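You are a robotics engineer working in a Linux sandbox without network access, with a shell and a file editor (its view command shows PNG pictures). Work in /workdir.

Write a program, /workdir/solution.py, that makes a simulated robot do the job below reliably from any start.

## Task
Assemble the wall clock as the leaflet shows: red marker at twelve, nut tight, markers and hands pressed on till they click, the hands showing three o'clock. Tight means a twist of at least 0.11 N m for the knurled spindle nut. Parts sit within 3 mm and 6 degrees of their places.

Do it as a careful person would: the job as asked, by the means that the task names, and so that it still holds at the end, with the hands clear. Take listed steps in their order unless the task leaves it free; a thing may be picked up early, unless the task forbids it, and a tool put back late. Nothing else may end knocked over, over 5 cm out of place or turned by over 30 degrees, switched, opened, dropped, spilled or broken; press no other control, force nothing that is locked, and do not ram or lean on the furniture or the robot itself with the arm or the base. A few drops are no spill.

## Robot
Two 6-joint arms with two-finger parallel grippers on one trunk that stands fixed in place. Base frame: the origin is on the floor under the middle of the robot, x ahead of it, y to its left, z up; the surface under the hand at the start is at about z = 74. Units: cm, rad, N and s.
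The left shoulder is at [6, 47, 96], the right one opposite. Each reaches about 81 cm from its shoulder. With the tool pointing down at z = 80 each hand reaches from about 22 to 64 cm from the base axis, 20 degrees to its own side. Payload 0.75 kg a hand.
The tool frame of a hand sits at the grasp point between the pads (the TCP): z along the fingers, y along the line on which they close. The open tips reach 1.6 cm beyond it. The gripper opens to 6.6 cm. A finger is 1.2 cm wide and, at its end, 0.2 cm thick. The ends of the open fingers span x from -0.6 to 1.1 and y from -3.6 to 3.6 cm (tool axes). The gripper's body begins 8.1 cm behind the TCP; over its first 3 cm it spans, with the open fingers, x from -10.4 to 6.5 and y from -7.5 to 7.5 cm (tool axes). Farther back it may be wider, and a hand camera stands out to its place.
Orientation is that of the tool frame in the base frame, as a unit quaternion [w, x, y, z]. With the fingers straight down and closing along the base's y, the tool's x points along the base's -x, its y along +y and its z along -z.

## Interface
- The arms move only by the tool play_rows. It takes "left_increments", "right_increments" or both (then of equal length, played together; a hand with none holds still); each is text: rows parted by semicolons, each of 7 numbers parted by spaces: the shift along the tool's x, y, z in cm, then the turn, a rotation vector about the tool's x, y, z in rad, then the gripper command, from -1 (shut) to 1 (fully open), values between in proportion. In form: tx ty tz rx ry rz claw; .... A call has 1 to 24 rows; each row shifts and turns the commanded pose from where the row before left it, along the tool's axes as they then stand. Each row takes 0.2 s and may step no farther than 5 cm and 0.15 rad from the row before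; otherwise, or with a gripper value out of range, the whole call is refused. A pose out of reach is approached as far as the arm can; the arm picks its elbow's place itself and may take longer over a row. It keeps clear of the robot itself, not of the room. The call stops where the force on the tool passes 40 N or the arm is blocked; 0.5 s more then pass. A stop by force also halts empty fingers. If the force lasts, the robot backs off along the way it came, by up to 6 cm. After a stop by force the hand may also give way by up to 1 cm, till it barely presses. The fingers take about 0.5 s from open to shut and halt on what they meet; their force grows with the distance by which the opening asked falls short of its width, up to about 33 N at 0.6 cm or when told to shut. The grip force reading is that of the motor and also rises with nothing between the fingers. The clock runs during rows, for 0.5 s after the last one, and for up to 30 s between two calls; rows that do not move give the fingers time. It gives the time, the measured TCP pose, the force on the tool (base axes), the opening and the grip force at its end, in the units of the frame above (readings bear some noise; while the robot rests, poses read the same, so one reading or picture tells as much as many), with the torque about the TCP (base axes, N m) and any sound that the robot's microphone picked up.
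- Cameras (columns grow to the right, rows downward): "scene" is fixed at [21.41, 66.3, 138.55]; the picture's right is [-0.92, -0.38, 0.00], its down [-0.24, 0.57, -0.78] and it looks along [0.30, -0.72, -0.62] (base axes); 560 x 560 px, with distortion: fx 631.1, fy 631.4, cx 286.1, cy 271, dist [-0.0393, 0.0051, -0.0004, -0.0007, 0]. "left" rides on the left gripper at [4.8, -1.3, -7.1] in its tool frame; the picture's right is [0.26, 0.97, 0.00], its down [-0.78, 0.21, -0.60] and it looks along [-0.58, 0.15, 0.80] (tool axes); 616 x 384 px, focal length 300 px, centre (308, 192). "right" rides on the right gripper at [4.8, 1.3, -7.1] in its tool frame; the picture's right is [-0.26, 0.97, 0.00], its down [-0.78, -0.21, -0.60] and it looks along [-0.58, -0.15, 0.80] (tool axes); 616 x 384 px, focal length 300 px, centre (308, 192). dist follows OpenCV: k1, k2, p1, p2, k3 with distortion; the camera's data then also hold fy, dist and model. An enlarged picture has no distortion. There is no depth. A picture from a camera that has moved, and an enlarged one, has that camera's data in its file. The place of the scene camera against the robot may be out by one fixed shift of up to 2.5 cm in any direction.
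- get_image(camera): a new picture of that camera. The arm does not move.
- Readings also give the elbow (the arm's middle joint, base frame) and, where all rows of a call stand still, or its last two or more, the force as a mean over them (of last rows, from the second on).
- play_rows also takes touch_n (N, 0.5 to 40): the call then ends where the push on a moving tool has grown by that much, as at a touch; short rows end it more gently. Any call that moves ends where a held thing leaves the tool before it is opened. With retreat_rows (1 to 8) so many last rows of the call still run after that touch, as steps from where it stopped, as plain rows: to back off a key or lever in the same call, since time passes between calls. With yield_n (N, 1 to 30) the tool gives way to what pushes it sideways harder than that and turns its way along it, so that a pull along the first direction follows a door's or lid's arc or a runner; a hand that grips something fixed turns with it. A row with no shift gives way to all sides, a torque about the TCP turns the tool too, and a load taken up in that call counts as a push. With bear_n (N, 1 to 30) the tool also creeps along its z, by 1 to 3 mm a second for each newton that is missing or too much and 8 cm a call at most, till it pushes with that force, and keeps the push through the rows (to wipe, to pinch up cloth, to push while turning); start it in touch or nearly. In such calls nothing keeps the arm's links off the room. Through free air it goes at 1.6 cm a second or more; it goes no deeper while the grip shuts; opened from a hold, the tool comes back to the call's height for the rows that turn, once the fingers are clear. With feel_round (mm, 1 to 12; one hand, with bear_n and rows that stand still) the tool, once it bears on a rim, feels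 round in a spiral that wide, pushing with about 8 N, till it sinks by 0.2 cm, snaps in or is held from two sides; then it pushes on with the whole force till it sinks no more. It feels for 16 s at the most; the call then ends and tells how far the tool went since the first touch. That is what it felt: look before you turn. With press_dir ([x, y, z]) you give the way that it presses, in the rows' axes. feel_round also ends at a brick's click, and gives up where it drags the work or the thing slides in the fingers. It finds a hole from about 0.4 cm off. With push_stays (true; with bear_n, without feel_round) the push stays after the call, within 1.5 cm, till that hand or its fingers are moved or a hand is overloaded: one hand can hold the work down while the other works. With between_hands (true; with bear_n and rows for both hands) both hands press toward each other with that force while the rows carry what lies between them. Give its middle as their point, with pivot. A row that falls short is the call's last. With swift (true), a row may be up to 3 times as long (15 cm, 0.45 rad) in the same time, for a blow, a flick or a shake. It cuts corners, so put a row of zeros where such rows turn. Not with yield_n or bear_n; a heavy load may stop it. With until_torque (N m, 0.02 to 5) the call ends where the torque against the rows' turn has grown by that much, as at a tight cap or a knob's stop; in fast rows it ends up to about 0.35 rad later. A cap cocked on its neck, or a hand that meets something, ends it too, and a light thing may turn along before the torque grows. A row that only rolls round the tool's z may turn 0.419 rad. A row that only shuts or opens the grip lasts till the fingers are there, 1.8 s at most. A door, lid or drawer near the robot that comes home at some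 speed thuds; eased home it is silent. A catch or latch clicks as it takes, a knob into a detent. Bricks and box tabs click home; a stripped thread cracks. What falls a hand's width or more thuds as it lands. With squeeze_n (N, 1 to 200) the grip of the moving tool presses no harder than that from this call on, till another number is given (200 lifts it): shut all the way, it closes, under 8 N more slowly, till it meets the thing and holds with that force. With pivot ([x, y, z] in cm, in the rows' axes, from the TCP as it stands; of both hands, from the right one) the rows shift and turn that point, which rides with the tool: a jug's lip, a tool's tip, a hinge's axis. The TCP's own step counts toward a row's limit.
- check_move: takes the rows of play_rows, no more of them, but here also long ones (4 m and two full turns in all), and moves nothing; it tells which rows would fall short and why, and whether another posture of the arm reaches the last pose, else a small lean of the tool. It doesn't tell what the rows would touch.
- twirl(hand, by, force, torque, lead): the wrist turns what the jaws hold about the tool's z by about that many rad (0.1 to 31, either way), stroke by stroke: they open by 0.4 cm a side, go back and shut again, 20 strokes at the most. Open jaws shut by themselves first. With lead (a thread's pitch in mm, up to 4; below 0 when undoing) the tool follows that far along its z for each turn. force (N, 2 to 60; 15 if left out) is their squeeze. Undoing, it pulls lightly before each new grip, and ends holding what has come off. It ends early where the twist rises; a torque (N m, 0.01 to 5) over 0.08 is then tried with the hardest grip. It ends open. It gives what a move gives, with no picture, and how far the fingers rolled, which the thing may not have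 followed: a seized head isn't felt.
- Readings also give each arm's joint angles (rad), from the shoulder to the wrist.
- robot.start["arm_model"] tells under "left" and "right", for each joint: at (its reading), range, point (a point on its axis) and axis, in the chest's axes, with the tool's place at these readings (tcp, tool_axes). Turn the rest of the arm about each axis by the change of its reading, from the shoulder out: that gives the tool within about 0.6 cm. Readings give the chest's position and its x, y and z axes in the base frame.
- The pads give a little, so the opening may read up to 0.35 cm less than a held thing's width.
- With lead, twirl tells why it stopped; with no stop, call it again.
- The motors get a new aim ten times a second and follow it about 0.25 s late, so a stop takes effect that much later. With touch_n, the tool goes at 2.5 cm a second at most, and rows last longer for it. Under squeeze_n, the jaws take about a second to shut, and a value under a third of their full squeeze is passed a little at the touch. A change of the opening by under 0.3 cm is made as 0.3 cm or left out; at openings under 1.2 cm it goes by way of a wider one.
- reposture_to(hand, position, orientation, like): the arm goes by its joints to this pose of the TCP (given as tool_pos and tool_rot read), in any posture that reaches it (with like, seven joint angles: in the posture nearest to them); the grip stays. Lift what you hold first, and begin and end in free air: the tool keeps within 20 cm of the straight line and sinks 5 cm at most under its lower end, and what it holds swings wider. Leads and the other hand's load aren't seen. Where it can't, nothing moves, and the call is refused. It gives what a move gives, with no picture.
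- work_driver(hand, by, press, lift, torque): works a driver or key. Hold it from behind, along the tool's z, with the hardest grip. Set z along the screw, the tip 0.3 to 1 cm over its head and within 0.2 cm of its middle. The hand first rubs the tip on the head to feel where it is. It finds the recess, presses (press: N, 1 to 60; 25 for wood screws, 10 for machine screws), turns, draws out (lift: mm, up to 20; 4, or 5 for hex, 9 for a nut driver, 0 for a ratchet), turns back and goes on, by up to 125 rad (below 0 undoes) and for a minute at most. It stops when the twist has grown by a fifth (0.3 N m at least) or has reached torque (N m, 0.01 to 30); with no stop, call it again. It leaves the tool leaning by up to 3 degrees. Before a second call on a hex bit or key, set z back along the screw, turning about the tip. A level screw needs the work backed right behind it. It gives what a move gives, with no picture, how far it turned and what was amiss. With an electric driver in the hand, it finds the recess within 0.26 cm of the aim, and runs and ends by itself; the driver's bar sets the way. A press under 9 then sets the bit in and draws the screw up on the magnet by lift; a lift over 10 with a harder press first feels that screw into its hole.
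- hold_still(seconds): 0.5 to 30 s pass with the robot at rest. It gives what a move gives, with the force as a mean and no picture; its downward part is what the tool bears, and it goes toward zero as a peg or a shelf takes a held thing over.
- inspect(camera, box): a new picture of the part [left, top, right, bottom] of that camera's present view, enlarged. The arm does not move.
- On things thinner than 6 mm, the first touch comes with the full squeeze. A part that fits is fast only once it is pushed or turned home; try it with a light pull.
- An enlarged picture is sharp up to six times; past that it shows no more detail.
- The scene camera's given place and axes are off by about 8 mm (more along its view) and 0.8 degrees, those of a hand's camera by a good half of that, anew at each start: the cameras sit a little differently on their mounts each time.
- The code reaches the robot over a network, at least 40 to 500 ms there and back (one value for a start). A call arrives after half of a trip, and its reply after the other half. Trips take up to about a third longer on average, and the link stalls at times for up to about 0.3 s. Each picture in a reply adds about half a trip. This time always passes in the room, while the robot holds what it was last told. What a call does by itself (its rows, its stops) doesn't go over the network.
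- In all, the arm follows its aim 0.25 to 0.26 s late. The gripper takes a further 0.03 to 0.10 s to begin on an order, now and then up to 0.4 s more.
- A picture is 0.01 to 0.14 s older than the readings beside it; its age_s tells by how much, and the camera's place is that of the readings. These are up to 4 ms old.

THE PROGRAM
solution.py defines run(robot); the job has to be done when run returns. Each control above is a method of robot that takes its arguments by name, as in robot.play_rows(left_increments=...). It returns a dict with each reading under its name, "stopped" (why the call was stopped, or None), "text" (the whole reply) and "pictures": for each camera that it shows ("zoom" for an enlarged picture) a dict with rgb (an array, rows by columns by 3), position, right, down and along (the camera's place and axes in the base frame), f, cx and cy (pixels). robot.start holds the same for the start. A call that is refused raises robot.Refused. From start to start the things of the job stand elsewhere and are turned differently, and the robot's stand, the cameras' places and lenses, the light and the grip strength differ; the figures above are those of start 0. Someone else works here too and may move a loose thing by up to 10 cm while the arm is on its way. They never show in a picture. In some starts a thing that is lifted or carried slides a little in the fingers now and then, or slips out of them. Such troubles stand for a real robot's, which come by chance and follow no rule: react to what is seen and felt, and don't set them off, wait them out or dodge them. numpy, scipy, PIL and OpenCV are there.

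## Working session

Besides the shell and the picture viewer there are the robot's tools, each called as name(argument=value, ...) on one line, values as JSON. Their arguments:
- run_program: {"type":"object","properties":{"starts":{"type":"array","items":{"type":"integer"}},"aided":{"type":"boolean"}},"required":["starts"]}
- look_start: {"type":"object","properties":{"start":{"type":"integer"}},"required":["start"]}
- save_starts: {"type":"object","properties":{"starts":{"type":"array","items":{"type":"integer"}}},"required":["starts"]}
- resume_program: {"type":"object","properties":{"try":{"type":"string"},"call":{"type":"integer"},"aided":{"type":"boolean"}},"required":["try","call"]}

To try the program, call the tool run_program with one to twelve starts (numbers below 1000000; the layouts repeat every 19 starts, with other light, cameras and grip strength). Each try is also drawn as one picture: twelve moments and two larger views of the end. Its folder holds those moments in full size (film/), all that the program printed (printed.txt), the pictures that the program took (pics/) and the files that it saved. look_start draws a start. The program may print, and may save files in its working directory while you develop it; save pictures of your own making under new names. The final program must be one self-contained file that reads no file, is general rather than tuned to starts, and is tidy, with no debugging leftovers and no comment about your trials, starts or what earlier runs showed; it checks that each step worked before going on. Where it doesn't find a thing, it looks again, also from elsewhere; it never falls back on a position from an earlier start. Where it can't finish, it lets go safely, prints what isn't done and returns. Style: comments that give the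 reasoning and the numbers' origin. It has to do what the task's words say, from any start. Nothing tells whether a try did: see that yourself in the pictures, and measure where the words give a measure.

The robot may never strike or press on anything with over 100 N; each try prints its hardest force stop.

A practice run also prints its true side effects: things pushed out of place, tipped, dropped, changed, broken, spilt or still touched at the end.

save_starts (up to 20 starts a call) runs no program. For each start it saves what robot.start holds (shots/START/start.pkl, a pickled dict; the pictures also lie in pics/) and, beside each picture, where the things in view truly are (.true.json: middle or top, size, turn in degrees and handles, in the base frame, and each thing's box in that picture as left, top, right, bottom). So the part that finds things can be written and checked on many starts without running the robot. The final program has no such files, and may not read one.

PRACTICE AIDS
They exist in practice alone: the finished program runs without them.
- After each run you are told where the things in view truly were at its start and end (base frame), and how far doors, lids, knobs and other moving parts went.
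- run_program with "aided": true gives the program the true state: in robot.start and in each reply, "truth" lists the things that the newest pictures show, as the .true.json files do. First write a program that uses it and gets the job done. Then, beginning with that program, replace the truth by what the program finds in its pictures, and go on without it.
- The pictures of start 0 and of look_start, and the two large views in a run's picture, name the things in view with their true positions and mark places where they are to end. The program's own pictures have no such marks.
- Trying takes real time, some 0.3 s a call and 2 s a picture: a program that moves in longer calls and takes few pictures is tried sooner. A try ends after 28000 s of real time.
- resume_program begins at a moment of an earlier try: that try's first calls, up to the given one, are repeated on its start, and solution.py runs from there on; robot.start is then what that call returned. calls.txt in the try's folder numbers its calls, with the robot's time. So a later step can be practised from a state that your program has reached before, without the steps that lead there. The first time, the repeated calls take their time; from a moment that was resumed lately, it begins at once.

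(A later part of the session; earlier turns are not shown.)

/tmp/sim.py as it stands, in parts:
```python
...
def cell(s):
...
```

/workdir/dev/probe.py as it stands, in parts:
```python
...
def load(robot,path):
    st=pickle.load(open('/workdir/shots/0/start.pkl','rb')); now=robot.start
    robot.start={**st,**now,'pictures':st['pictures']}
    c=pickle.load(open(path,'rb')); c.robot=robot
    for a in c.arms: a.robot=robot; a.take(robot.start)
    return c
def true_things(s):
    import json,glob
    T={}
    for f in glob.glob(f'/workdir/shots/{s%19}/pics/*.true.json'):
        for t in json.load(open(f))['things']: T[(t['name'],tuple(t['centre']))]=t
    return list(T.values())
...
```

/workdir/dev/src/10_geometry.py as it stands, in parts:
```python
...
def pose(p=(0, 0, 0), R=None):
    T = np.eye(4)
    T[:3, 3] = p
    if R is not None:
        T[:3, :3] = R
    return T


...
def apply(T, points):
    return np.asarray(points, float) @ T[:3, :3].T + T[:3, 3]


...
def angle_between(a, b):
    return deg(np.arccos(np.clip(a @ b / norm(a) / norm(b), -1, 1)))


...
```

run_program(starts=[0,1,2,3], aided=true)

```text
start 0: the program ran to its end; ended at 232 s after 166 calls; force stops 0; side effects: none; picture: runs/023_start0/film.png
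truly, at the start (base frame, cm): terrazzo clock dial middle [49.3, -5.9, 78.0], turned -91.0 degrees; centre rosette middle [61.9, 10.0, 76.3], turned -91.0 degrees; round hour marker middle [41.8, 10.1, 75.7], turned -31.0 degrees; round hour marker middle [46.0, 31.8, 75.7], turned 119.0 degrees; yellow square hour marker middle [51.6, 23.0, 76.6], turned -91.0 degrees; round hour marker middle [50.4, 8.4, 75.7], turned 13.0 degrees; round hour marker middle [51.5, 17.8, 76.6], turned -91.0 degrees; green square hour marker middle [51.1, -24.4, 76.6], turned -91.0 degrees; round hour marker middle [41.1, -21.5, 75.7], turned -43.0 degrees; round hour marker middle [40.0, -28.5, 75.7], turned -66.0 degrees; blue square hour marker middle [37.9, 17.8, 75.8], turned -143.0 degrees; round hour marker middle [54.4, -31.9, 75.7], turned -90.0 degrees; round hour marker middle [51.0, -34.8, 76.6], turned -91.0 degrees; red square hour marker middle [42.0, -37.3, 75.8], turned -66.0 degrees; knurled spindle nut middle [62.0, 18.5, 76.4], turned -91.0 degrees; short hour hand middle [62.5, -20.3, 76.3], turned -56.0 degrees
truly, at the end (base frame, cm): terrazzo clock dial middle [49.3, -5.9, 78.0], turned -91.0 degrees; centre rosette middle [61.9, 10.0, 76.3], turned -91.0 degrees; round hour marker middle [41.8, 10.1, 75.7], turned -31.0 degrees; round hour marker middle [46.0, 31.8, 75.7], turned 119.0 degrees; yellow square hour marker middle [51.6, 23.0, 76.6], turned -91.0 degrees; round hour marker middle [50.4, 8.4, 75.7], turned 13.0 degrees; round hour marker middle [51.5, 17.8, 76.6], turned -91.0 degrees; green square hour marker middle [51.1, -24.4, 76.6], turned -91.0 degrees; round hour marker middle [41.1, -21.5, 75.7], turned -43.0 degrees; round hour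 marker middle [40.0, -28.5, 75.7], turned -66.0 degrees; blue square hour marker middle [37.9, 17.8, 75.8], turned -143.0 degrees; round hour marker middle [54.4, -31.9, 75.7], turned -90.0 degrees; round hour marker middle [51.0, -34.8, 76.6], turned -91.0 degrees; red square hour marker middle [42.0, -37.3, 75.8], turned -66.0 degrees; knurled spindle nut middle [62.0, 18.5, 76.4], turned -91.0 degrees; short hour hand middle [62.5, -20.3, 76.3], turned -56.0 degrees
True 14 80 92 92 0.33 [0.45 0.45 0.47 0.49 0.5  0.53 0.67 0.76 0.77]

start 1: the program ran to its end; ended at 247 s after 178 calls; force stops 0; side effects: none; picture: runs/023_start1/film.png
truly, at the start (base frame, cm): terrazzo clock dial middle [37.9, -7.9, 77.9], turned 67.0 degrees; centre rosette middle [62.3, 7.8, 76.3], turned -91.0 degrees; round hour marker middle [46.3, 10.5, 76.6], turned -91.0 degrees; round hour marker middle [40.9, 23.3, 75.7], turned 53.0 degrees; yellow square hour marker middle [50.3, 25.6, 75.8], turned -42.0 degrees; round hour marker middle [51.8, 10.4, 76.6], turned -91.0 degrees; round hour marker middle [51.9, 15.6, 76.6], turned -91.0 degrees; green square hour marker middle [51.3, -26.6, 76.6], turned -91.0 degrees; round hour marker middle [41.6, -25.2, 75.7], turned -55.0 degrees; round hour marker middle [45.8, -31.7, 76.6], turned -91.0 degrees; blue square hour marker middle [39.3, 12.0, 75.8], turned -57.0 degrees; round hour marker middle [56.9, -32.7, 75.7], turned 80.0 degrees; round hour marker middle [51.2, -37.0, 76.6], turned -91.0 degrees; red square hour marker middle [40.0, -35.7, 75.8], turned -51.0 degrees; knurled spindle nut middle [62.4, 16.3, 76.4], turned -91.0 degrees; short hour hand middle [62.8, -22.5, 76.3], turned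 -56.0 degrees
truly, at the end (base frame, cm): terrazzo clock dial middle [37.9, -7.9, 77.9], turned 67.0 degrees; centre rosette middle [62.3, 7.8, 76.3], turned -91.0 degrees; round hour marker middle [46.3, 10.5, 76.6], turned -91.0 degrees; yellow square hour marker middle [50.3, 25.6, 75.8], turned -42.0 degrees; green square hour marker middle [51.3, -26.6, 76.6], turned -91.0 degrees; round hour marker middle [41.6, -25.2, 75.7], turned -55.0 degrees; round hour marker middle [45.8, -31.7, 76.6], turned -91.0 degrees; blue square hour marker middle [39.3, 12.0, 75.8], turned -57.0 degrees; round hour marker middle [56.9, -32.7, 75.7], turned 80.0 degrees; round hour marker middle [51.2, -37.0, 76.6], turned -91.0 degrees; red square hour marker middle [40.0, -35.7, 75.8], turned -51.0 degrees; knurled spindle nut middle [62.4, 16.3, 76.4], turned -91.0 degrees; short hour hand middle [62.8, -22.5, 76.3], turned -56.0 degrees; long minute hand middle [62.9, -35.3, 76.5], turned -156.0 degrees; clock work board middle [53.6, -8.1, 75.2], turned -91.0 degrees; clock leaflet middle [83.1, -7.6, 87.3], turned -90.0 degrees
True 18 75 91 98 0.35 [0.48 0.48 0.5  0.52]

start 2: the program ran to its end; ended at 423 s after 353 calls; force stops 0; side effects: none; picture: runs/023_start2/film.png
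truly, at the start (base frame, cm): terrazzo clock dial middle [48.9, -5.5, 78.0], turned -88.0 degrees; centre rosette middle [61.0, 10.9, 76.3], turned -88.0 degrees; round hour marker middle [38.8, 8.3, 75.7], turned 24.0 degrees; round hour marker middle [40.5, 29.2, 75.7], turned -36.0 degrees; yellow square hour marker middle [51.6, 26.9, 75.8], turned 10.0 degrees; round hour marker middle [50.4, 13.1, 76.6], turned -88.0 degrees; round hour marker middle [54.0, 18.7, 75.7], turned 85.0 degrees; green square hour marker middle [51.6, -20.7, 75.8], turned -172.0 degrees; round hour marker middle [45.2, -20.9, 75.7], turned 92.0 degrees; round hour marker middle [41.0, -28.4, 75.7], turned 92.0 degrees; blue square hour marker middle [40.1, 17.2, 75.8], turned -20.0 degrees; round hour marker middle [58.5, -31.0, 75.7], turned 33.0 degrees; round hour marker middle [51.7, -34.3, 76.6], turned -88.0 degrees; red square hour marker middle [46.2, -34.4, 76.6], turned -88.0 degrees; knurled spindle nut middle [60.8, 19.4, 76.4], turned -88.0 degrees; short hour hand middle [62.7, -19.3, 76.3], turned -53.0 degrees
truly, at the end (base frame, cm): terrazzo clock dial middle [48.9, -5.5, 78.0], turned -88.0 degrees; centre rosette middle [61.0, 10.9, 76.3], turned -88.0 degrees; round hour marker middle [38.8, 8.3, 75.7], turned 24.0 degrees; round hour marker middle [40.5, 29.2, 75.7], turned -36.0 degrees; yellow square hour marker middle [51.6, 26.9, 75.8], turned 10.0 degrees; round hour marker middle [50.4, 13.1, 76.6], turned -88.0 degrees; round hour marker middle [54.0, 18.7, 75.7], turned 85.0 degrees; green square hour marker middle [51.6, -20.7, 75.8], turned -172.0 degrees; round hour marker middle [45.2, -20.9, 75.7], turned 92.0 degrees; round hour marker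 middle [41.0, -28.4, 75.7], turned 92.0 degrees; blue square hour marker middle [40.1, 17.2, 75.8], turned -20.0 degrees; round hour marker middle [58.5, -31.0, 75.7], turned 33.0 degrees; round hour marker middle [51.7, -34.3, 76.6], turned -88.0 degrees; red square hour marker middle [46.2, -34.4, 76.6], turned -88.0 degrees; knurled spindle nut middle [60.8, 19.4, 76.4], turned -88.0 degrees; short hour hand middle [62.7, -19.3, 76.3], turned -53.0 degrees
True 47 28 88 255 0.54 [0.53]

start 3: the program ran to its end; ended at 231 s after 163 calls; force stops 0; side effects: none; picture: runs/023_start3/film.png
truly, at the start (base frame, cm): terrazzo clock dial middle [50.5, -12.4, 78.0], turned -90.0 degrees; centre rosette middle [66.5, 8.6, 76.3], turned -90.0 degrees; round hour marker middle [44.7, 9.1, 75.7], turned 24.0 degrees; round hour marker middle [43.7, 23.9, 75.7], turned 71.0 degrees; yellow square hour marker middle [55.1, 25.2, 75.8], turned -115.0 degrees; round hour marker middle [56.0, 11.1, 76.6], turned -90.0 degrees; round hour marker middle [56.0, 16.3, 76.6], turned -90.0 degrees; green square hour marker middle [56.0, -25.9, 76.6], turned -90.0 degrees; round hour marker middle [42.8, -28.6, 75.7], turned 104.0 degrees; round hour marker middle [37.4, -34.7, 74.8], turned 28.0 degrees; blue square hour marker middle [41.6, 17.4, 75.8], turned 86.0 degrees; round hour marker middle [56.0, -31.1, 76.6], turned -90.0 degrees; round hour marker middle [56.0, -36.3, 76.6], turned -90.0 degrees; red square hour marker middle [50.5, -36.3, 76.6], turned -90.0 degrees; knurled spindle nut middle [66.5, 17.1, 76.4], turned -90.0 degrees; short hour hand middle [67.4, -21.6, 76.3], turned -55.0 degrees
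truly, at the end (base frame, cm): terrazzo clock dial middle [50.5, -12.4, 78.0], turned -90.0 degrees; centre rosette middle [66.5, 8.6, 76.3], turned -90.0 degrees; round hour marker middle [44.7, 9.1, 75.7], turned 24.0 degrees; round hour marker middle [43.7, 23.9, 75.7], turned 71.0 degrees; yellow square hour marker middle [55.1, 25.2, 75.8], turned -115.0 degrees; round hour marker middle [56.0, 11.1, 76.6], turned -90.0 degrees; round hour marker middle [56.0, 16.3, 76.6], turned -90.0 degrees; green square hour marker middle [56.0, -25.9, 76.6], turned -90.0 degrees; round hour marker middle [42.8, -28.6, 75.7], turned 104.0 degrees; round hour marker middle [37.4, -34.7, 74.8], turned 28.0 degrees; round hour marker middle [56.0, -31.1, 76.6], turned -90.0 degrees; round hour marker middle [56.0, -36.3, 76.6], turned -90.0 degrees; red square hour marker middle [50.5, -36.3, 76.6], turned -90.0 degrees; knurled spindle nut middle [66.5, 17.1, 76.4], turned -90.0 degrees; short hour hand middle [67.4, -21.6, 76.3], turned -55.0 degrees; long minute hand middle [67.7, -34.5, 76.5], turned -155.0 degrees
True 15 68 88 85 0.4 [0.46 0.47 0.48 0.49 0.5  0.5  0.52 0.53 0.54 0.57 0.57 0.66 0.66 0.78]
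```

```bash
cd /workdir; cat > /tmp/a.py <<'P'
import sys,glob; sys.path.insert(0,'/workdir/dev')
from show import *
for d in sorted(glob.glob('/workdir/runs/%s_start*'%sys.argv[1])):
    s=int(d.split('start')[1]); c=pickle.load(open(d+'/cell.pkl','rb')); TT=true_things(s); E=[]; o=[]
    for p in c.parts:
        if p.pose is None: o.append(p.name+' MISSING'); continue
        P=np.vstack(p.pieces); m=apply(p.pose,(P.min(0)+P.max(0))/2); t=min(TT,key=lambda t:norm(t['centre']-m)); e=m-t['centre']
        if norm(e)<3: E.append(e); 
        dt=abs(angle_between(p.pose[:3,2],UP)-t['tilt'])
        if norm(e)<3 and (dt>4 or norm(e)>.7) and 'minute' not in p.name: o.append('%s %s %d'%(p.name,e,dt))
    E=np.array(E); print(s,len(E),np.median(E,0),np.abs(E-np.median(E,0)).max(0),'lv %.2f'%c.level,[round(p.pose[2,3]-c.level,2) for p in c.parts[12:] if p.pose is not None],o)
P
python3 /tmp/a.py 023
```

```text
0 15 [ 0.16  0.1  -0.18] [0.06 0.18 0.05] lv 74.73 [np.float64(0.96), np.float64(1.0), np.float64(1.0), np.float64(0.99)] []
1 15 [ 0.03  0.15 -0.17] [0.78 0.61 1.03] lv 74.73 [np.float64(0.99), np.float64(-0.01), np.float64(1.01), np.float64(1.0)] ['brass nut [ 0.81 -0.46 -1.2 ] 0']
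2 15 [-0.01 -0.23 -0.21] [0.15 0.18 0.06] lv 74.69 [np.float64(0.96), np.float64(1.0), np.float64(1.01), np.float64(1.0)] []
3 15 [-0.56 -0.22 -0.11] [0.18 0.2  0.06] lv 74.80 [np.float64(1.0), np.float64(0.99), np.float64(1.0), np.float64(0.99)] ['black round marker [-0.71 -0.02 -0.11] 0']
```

```bash
cd /workdir; ls; ls dev dev/src; wc -l dev/src/*; cat solution.py; cat dev/build.sh
```

```text
dev
mont.py
pics
runs
shots
solution.py
start0
dev:
__pycache__
base.py
build.sh
cal1.pkl
cal1.py
cal2.py
cal3.py
clock.py
fingerfit.py
kin.py
probe.py
show.py
src
stiff.py
t1.py
tips.py
tips2.pkl

dev/src:
10_geometry.py
20_shapes.py
30_view.py
40_arm.py
45_room.py
50_dial.py
55_parts.py
60_cell.py
65_survey.py
70_plan.py
80_carry.py
85_job.py
  100 dev/src/10_geometry.py
   75 dev/src/20_shapes.py
  160 dev/src/30_view.py
  276 dev/src/40_arm.py
   42 dev/src/45_room.py
  145 dev/src/50_dial.py
  128 dev/src/55_parts.py
  161 dev/src/60_cell.py
  125 dev/src/65_survey.py
  101 dev/src/70_plan.py
  119 dev/src/80_carry.py
   73 dev/src/85_job.py
 1505 total
import sys,os; sys.path.insert(0,'/workdir/dev')
from probe import *
def run(robot):
    t=time.time(); c=startup(robot); t1=time.time()
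    S=Survey(c); ok=S.search(); print(ok,len(S.eyes),len(S.debug),'%.0f %.0f'%(t1-t,time.time()-t1),c.misfit.std().round(2),np.sort([f[0] for f in S.debug if .45<f[0]<.8]))
    save(c)
    for f in S.debug: f[3].maps={}
    dump(S.debug,'fits.pkl')
#!/bin/bash
cd /workdir/dev; python3 - <<'P'
import glob
open('clock.py','w').write('\n\n\n'.join(open(f).read().strip('\n') for f in sorted(glob.glob('src/*.py')))+'\n')
P
python3 -m py_compile clock.py
```

```bash
cd /workdir; cat dev/src/10* dev/src/20* dev/src/30*
```

```text
import re
from contextlib import suppress

import cv2
import numpy as np
from scipy.optimize import least_squares
from scipy.spatial.transform import Rotation

UP = np.array([0.0, 0.0, 1.0])
rad, deg, norm = np.radians, np.degrees, np.linalg.norm


class Trouble(Exception):
    """A step did not work; the caller looks again and has another go."""


class Lost(Trouble):
    """A part is not where it was thought to be."""


def LOG(*a): pass
def LOGHAND(*a): pass


# --------------------------------------------------------------------------
# Poses: 4 x 4 matrices, in cm
# --------------------------------------------------------------------------

def pose(p=(0, 0, 0), R=None):
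    T = np.eye(4)
    T[:3, 3] = p
    if R is not None:
        T[:3, :3] = R
    return T


def turn(axis, angle):
    """A turn by `angle` degrees about axis 0, 1 or 2."""
    c, s = np.cos(rad(angle)), np.sin(rad(angle))
    i, j = (axis + 1) % 3, (axis + 2) % 3
    T = np.eye(4)
    T[i, i], T[i, j], T[j, i], T[j, j] = c, -s, s, c
    return T


def twist(x):
    """The pose with shift x[:3] and rotation vector x[3:]."""
    return pose(x[:3], Rotation.from_rotvec(x[3:]).as_matrix())


def untwist(T):
    return np.r_[T[:3, 3], Rotation.from_matrix(T[:3, :3]).as_rotvec()]


def inv(T):
    return pose(-T[:3, :3].T @ T[:3, 3], T[:3, :3].T)


def apply(T, points):
    return np.asarray(points, float) @ T[:3, :3].T + T[:3, 3]


def shifted(T, by):
    return pose(by) @ T


def raised(T, by):
    return shifted(T, UP * by)


def heading(v):
    return deg(np.arctan2(v[1], v[0]))


def wrap(angle, period=360):
    return (angle + period / 2) % period - period / 2


def angle_between(a, b):
    return deg(np.arccos(np.clip(a @ b / norm(a) / norm(b), -1, 1)))


def pointing(yaw, tilt=0.0, lean=0.0):
    """Fingers down, the camera on the side away from heading `yaw`.

    With tilt > 0 the fingers point ahead along that heading, which brings the
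    camera low; with tilt < 0 the block opposite the camera comes low. `lean`
    tips the closing line out of the level.
    """
    return turn(2, yaw) @ turn(0, lean) @ turn(1, 180 - tilt)


def box(x, y, z):
    return np.array([[a, b, c] for a in x for b in y for c in z], float)


def drum(*rings):
    """Points of a convex turned piece, from (radius, z) rings."""
    a = np.linspace(0, 2 * np.pi, 40, endpoint=False)
    return np.vstack([np.c_[r * np.cos(a), r * np.sin(a), z + 0 * a] for r, z in rings])
# --------------------------------------------------------------------------
# Shapes, as convex pieces; all measured in enlarged pictures
# --------------------------------------------------------------------------

DIAL_RADIUS, DIAL_HEIGHT, SOCKET_RING = 11.0, 2.6, 9.0

# Hue (degrees from red) and saturation of the parts under white light.
HUES = {"red": (0, 0.75), "orange": (22, 0.68), "brass": (41, 0.53), "yellow": (49, 0.65),
        "green": (128, 0.43), "teal": (178, 0.5), "blue": (-135, 0.62), "wood": (34, 0.18)}
EDGE = 0.15                   # a clear edge: this fall in likeness within two pixels


def block(*rings):
    """Points of a convex square piece, from (half width, z) rings."""
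    return np.vstack([box([-half, half], [-half, half], [z]) for half, z in rings])


def blade(*stations):
    """Points of a clock hand's blade, from (x, half width) stations."""
    return np.vstack([box([x], [-half, half], [0.1, 0.25]) for x, half in stations])


# A marker's origin is under its head, that of the others under the middle of
# the hole; z is up when fitted, and the hands point along x.
SHAPES = {
    "round": [drum((0.75, 0), (0.8, 0.05), (0.8, 1.25), (0.65, 1.4)),
              drum((0.3, -1.0), (0.39, -0.9), (0.39, 0))],
    "square": [block((0.8, 0), (0.9, 0.1), (0.9, 1.33), (0.83, 1.4)),
               block((0.4, -1.0), (0.49, -0.9), (0.49, 0))],
    "rosette": [drum((2.2, 0), (2.2, 0.7), (2.1, 0.8))],
    "nut": [drum((1.08, 0), (1.18, 0.1), (1.18, 0.85), (1.08, 0.95))],
    "hour hand": [drum((0.7, 0), (0.7, 0.9)), blade((0, 0.46), (4.2, 0.3), (5.0, 0.01)),
                  blade((-1.9, 0.35), (0, 0.35))],
    "minute hand": [drum((0.7, 0), (0.7, 1.1), (0.6, 1.2)), blade((0, 0.36), (6.8, 0.24), (7.6, 0.01)),
                    blade((-2.0, 0.27), (0, 0.27))],
}


def fingers(width, length=3.0):
    """The fingers' last cm in the grip frame (origin between the very tips)."""
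    bulge = 0.19 if length <= 3 else 0.34
    return [np.vstack([box([-0.5, 0.5], side * (width / 2 + np.array([-0.01, 0.16])), [0]),
                       box([-0.5 - 0.353 * length, 0.5 + bulge * length],
                           side * (width / 2 + np.array([0.097 * length, 0.16 + 0.452 * length])),
                           [-length])]) for side in (-1, 1)]


def skin(corners_a, corners_b, step):
    """Points `step` apart over the faces of a piece that tapers from one outline to another."""
    def ring(corners):
        return np.vstack([np.linspace(a, b, int(norm(b - a) / step) + 1, endpoint=False)
                          for a, b in zip(corners, np.roll(corners, -1, 0))])
    rings = int(norm(corners_b - corners_a, axis=1).max() / step) + 2
    return np.vstack([ring(corners) for corners in np.linspace(corners_a, corners_b, rings)])


def bar(outline, half, step=1.2):
    """The skin of a bar along y, from its outline in x and z."""
    return skin(*(np.array([[x, y, z] for x, z in outline]) for y in (-half, half)), step)


# The gripper's bulk, measured in the scene camera's pictures: the camera, the
# fingers' rail, and the block that stands out opposite the camera.
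BODY = np.vstack([bar([(3.4, -8.0), (5.2, -8.6), (6.2, -9.8), (4.6, -11)], 3.5),
                  bar([(2.7, -9), (-2.2, -9), (-2.2, -12), (2.7, -12)], 7.5, 2),
                  bar([(-2.2, -9.6), (-10.7, -11.1), (-12.3, -13.7), (-8, -15.8)], 2.3)])
FINGER = np.vstack([skin(*fingers(0)[1].reshape(2, 4, 3)[:, [0, 1, 3, 2]], 0.3),
                    skin(*np.array([[[x, y, z] for x, y in ((x0, y0), (x0, y1), (x1, y1), (x1, y0))]
                                    for x0, x1, y0, y1, z in ((-1.6, 1.1, 0.3, 1.5, -3),
                                                              (-3.1, 2.7, 0.6, 2.9, -6.7))]), 0.7)])


def finger_skin(width):
    one = FINGER + [0, width / 2, 0]
    return np.vstack([one, one * [1, -1, 1]])
# --------------------------------------------------------------------------
# Pictures, and fitting the outline of a known shape to them
# --------------------------------------------------------------------------

class View:
    """A picture, the pose of its camera, and the pixels that the hand hides."""

    def __init__(self, picture, camera, white=1.0):
        self.rgb, self.white = picture["rgb"], white
        self.f = picture["f"]
        # The given centre counts from the picture's edge, arrays from the
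        # middle of the first pixel.
        self.centre = np.array([picture["cx"], picture["cy"]]) - 0.5
        self.camera = camera
        self.hidden = np.zeros(self.rgb.shape[:2], np.uint8)
        self.screens = []         # slabs behind which an outline can't be seen
        self.maps = {}

    def project(self, points):
        c = (np.asarray(points) - self.camera[:3, 3]) @ self.camera[:3, :3]
        return c[..., :2] / np.maximum(c[..., 2:], 0.3) * self.f + self.centre

    def on_plane(self, uv, plane):
        """Where pixels' rays meet z = 0 of the frame `plane`, in that frame."""
        T = inv(plane) @ self.camera
        uv = (np.atleast_2d(uv) - self.centre) / self.f
        rays = np.c_[uv, np.ones(len(uv))] @ T[:3, :3].T
        return T[:3, 3] - rays * T[2, 3] / np.minimum(rays[:, 2:], -1e-3)

    def cover(self, pieces, T, margin):
        """The mask of convex pieces at pose T, grown by `margin` pixels."""
        mask = np.zeros_like(self.hidden)
        for piece in pieces:
            hull = cv2.convexHull(np.round(self.project(apply(T, piece))).astype(np.int32))
            cv2.fillConvexPoly(mask, hull, 1)
            if margin >= 1:
                cv2.polylines(mask, [hull], True, 1, int(2 * margin))
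        return mask

    def shows(self, uv):
        u, v = np.round(np.atleast_2d(uv)).astype(int).T
        h, w = self.hidden.shape
        inside = (u > 1) & (v > 1) & (u < w - 2) & (v < h - 2)
        return inside & (self.hidden[v.clip(0, h - 1), u.clip(0, w - 1)] == 0)

    def flat(self, plane, half, scale, image=None):
        """The picture laid onto a square of `plane`, and where that is valid.

        Columns follow the plane's x and rows its -y, `scale` pixels to the cm.
        """
        n = int(2 * half * scale)
        x, y = np.meshgrid(np.arange(n) / scale - half, half - np.arange(n) / scale)
        uv = self.project(apply(plane, np.dstack([x, y, 0 * x]))).astype(np.float32)
        image = self.rgb if image is None else image
        return (cv2.remap(image, uv, None, cv2.INTER_LINEAR),
                cv2.remap(1 - self.hidden, uv, None, cv2.INTER_NEAREST))

    def likeness(self, colour):
        """Per pixel, about 1 on a thing of this colour and 0 on the board."""
        if colour not in self.maps:
            rgb = cv2.GaussianBlur(np.float32(self.rgb / self.white), (0, 0), 0.8)
            grey = rgb.mean(2)
            if colour == "black":
                # By ratio, so that an edge counts the same in shadow.
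                like = -np.log((grey + 8) / np.median(grey[self.hidden == 0] + 8))
            else:
                hue, saturation = HUES[colour]
                tint = rgb @ (np.array([2, -1, -1]) / 6 ** 0.5 + 1j * np.array([0, 1, -1]) / 2 ** 0.5)
                tint *= np.exp(-1j * rad(hue)) / (grey + 20) / saturation
                like = np.maximum(tint.real - 1.5 * np.abs(tint.imag), 0)
            self.maps[colour] = like.astype(np.float32)
        return self.maps[colour]


def outline(view, pieces, T, step=3.0):
    """Visible points of a shape's outline (its own frame), pixels and normals."""
    hulls = []
    for piece in pieces:
        uv = view.project(apply(T, piece))
        ring = cv2.convexHull(uv.astype(np.float32), returnPoints=False)[:, 0]
        side = np.roll(uv[ring], -1, 0) - uv[ring]
        length = norm(side, axis=1) + 1e-9
        hulls.append((piece[ring], uv[ring], length, side[:, ::-1] * [1, -1] / length[:, None]))
    found = []
    for k, (corners, _, length, normals) in enumerate(hulls):
        ends = np.cumsum(length)
        at = np.arange(step / 2, min(ends[-1], 4000), step)
        i = np.searchsorted(ends, at)
        share = 1 - (ends[i] - at) / length[i]
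        points = corners[i] + share[:, None] * (np.roll(corners, -1, 0)[i] - corners[i])
        uv, n = view.project(apply(T, points)), normals[i]
        keep = view.shows(uv)
        if view.screens:
            sight = np.linspace(apply(T, points), view.camera[:3, 3], 60)[1:5].reshape(-1, 3)
            keep &= signed_distance(*gaps(sight, view.screens)).min(0).reshape(4, -1).min(0) > 0
        for j, (_, other, _, out) in enumerate(hulls):
            if j != k:
                keep &= ((uv + 2 * n) @ out.T - (other * out).sum(1)).max(1) > 0
        found.append(np.c_[points, uv, n][keep])
    found = np.vstack(found)
    return found[:, :3], found[:, 3:5], found[:, 5:]


def edge_profiles(view, colour, uv, normals, reach):
    """How sharply the colour ends, at each pixel within `reach` along the normals."""
    steps = np.arange(-reach - 1, reach + 2)
    at = (uv[:, None] + steps[:, None] * normals[:, None]).astype(np.float32)
    like = cv2.remap(view.likeness(colour), at, None, cv2.INTER_LINEAR,
                     borderMode=cv2.BORDER_REPLICATE)
    return like[:, :-2] - like[:, 2:]


def outline_score(sights, colour, T):
    """The share of the outline (0 to 1) that lies on an edge of that colour."""
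    hits = []
    for view, pieces in sights:
        _, uv, normals = outline(view, pieces, T)
        if len(uv):
            hits += list(np.clip(edge_profiles(view, colour, uv, normals, 1).max(1) / EDGE, 0, 1))
    # A short stretch of outline fits many things.
    return np.sum(hits) / max(len(hits), 60)


def fit_outline(sights, colour, T, slack, reaches=(10, 7, 4, 3, 2), prior=None):
    """Move a shape from pose T till its outline lies on the pictures' edges.

    `sights` are pairs of a view and the convex pieces that it shows. `slack` tells how far it is expected to be from `prior` (T if not given):
    three shifts in cm and three turns in degrees, about the axes of the frame
    that T is given in. Gauss-Newton, with wrong edges weighted down.
    """
    slack = np.r_[slack[:3], rad(slack[3:])] + 1e-5
    prior = T if prior is None else prior
    for reach in reaches:
        off = np.r_[T[:3, 3] - prior[:3, 3], untwist(T @ inv(prior))[3:]]
        rows, wanted, weights = [], [], []
        for view, pieces in sights:
            points, uv, normals = outline(view, pieces, T)
            if not len(uv):
                continue
            profile = edge_profiles(view, colour, uv, normals, reach)
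            near = 1 - 0.5 * (np.arange(-reach, reach + 1) / reach) ** 2
            k = (profile * near).argmax(1).clip(1, 2 * reach - 1)
            a, b, c = (profile[np.arange(len(k)), k + d] for d in (-1, 0, 1))
            wanted.append(k - reach + np.clip((a - c) / np.minimum(2 * (a - 2 * b + c), -1e-6), -1, 1))
            # Neighbouring points share their errors: 40 count as independent.
            weights.append(np.clip(b / EDGE, 0, 1) ** 2 * min(1, 40 / len(k)))
            arms = points @ T[:3, :3].T
            moves = [e + 0 * arms for e in np.eye(3)] + [np.cross(e, arms) for e in np.eye(3)]
            rows.append(np.stack([((view.project(arms + T[:3, 3] + 1e-3 * m) - uv) * normals).sum(1)
                                  for m in moves], 1) * 1e3)
        if not rows:
            break
        J, e, w = np.vstack(rows), np.concatenate(wanted), np.concatenate(weights)
        x = np.zeros(6)
        for spread in (reach, reach / 2, reach / 4, reach / 4):
            trust = w / (1 + ((e - J @ x) / spread) ** 2) ** 2
            x = np.linalg.solve((J.T * trust) @ J + np.diag(slack ** -2),
                                (J.T * trust) @ e - off / slack ** 2)
        T = pose(T[:3, 3] + x[:3], twist(x)[:3, :3] @ T[:3, :3])
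    return T
```

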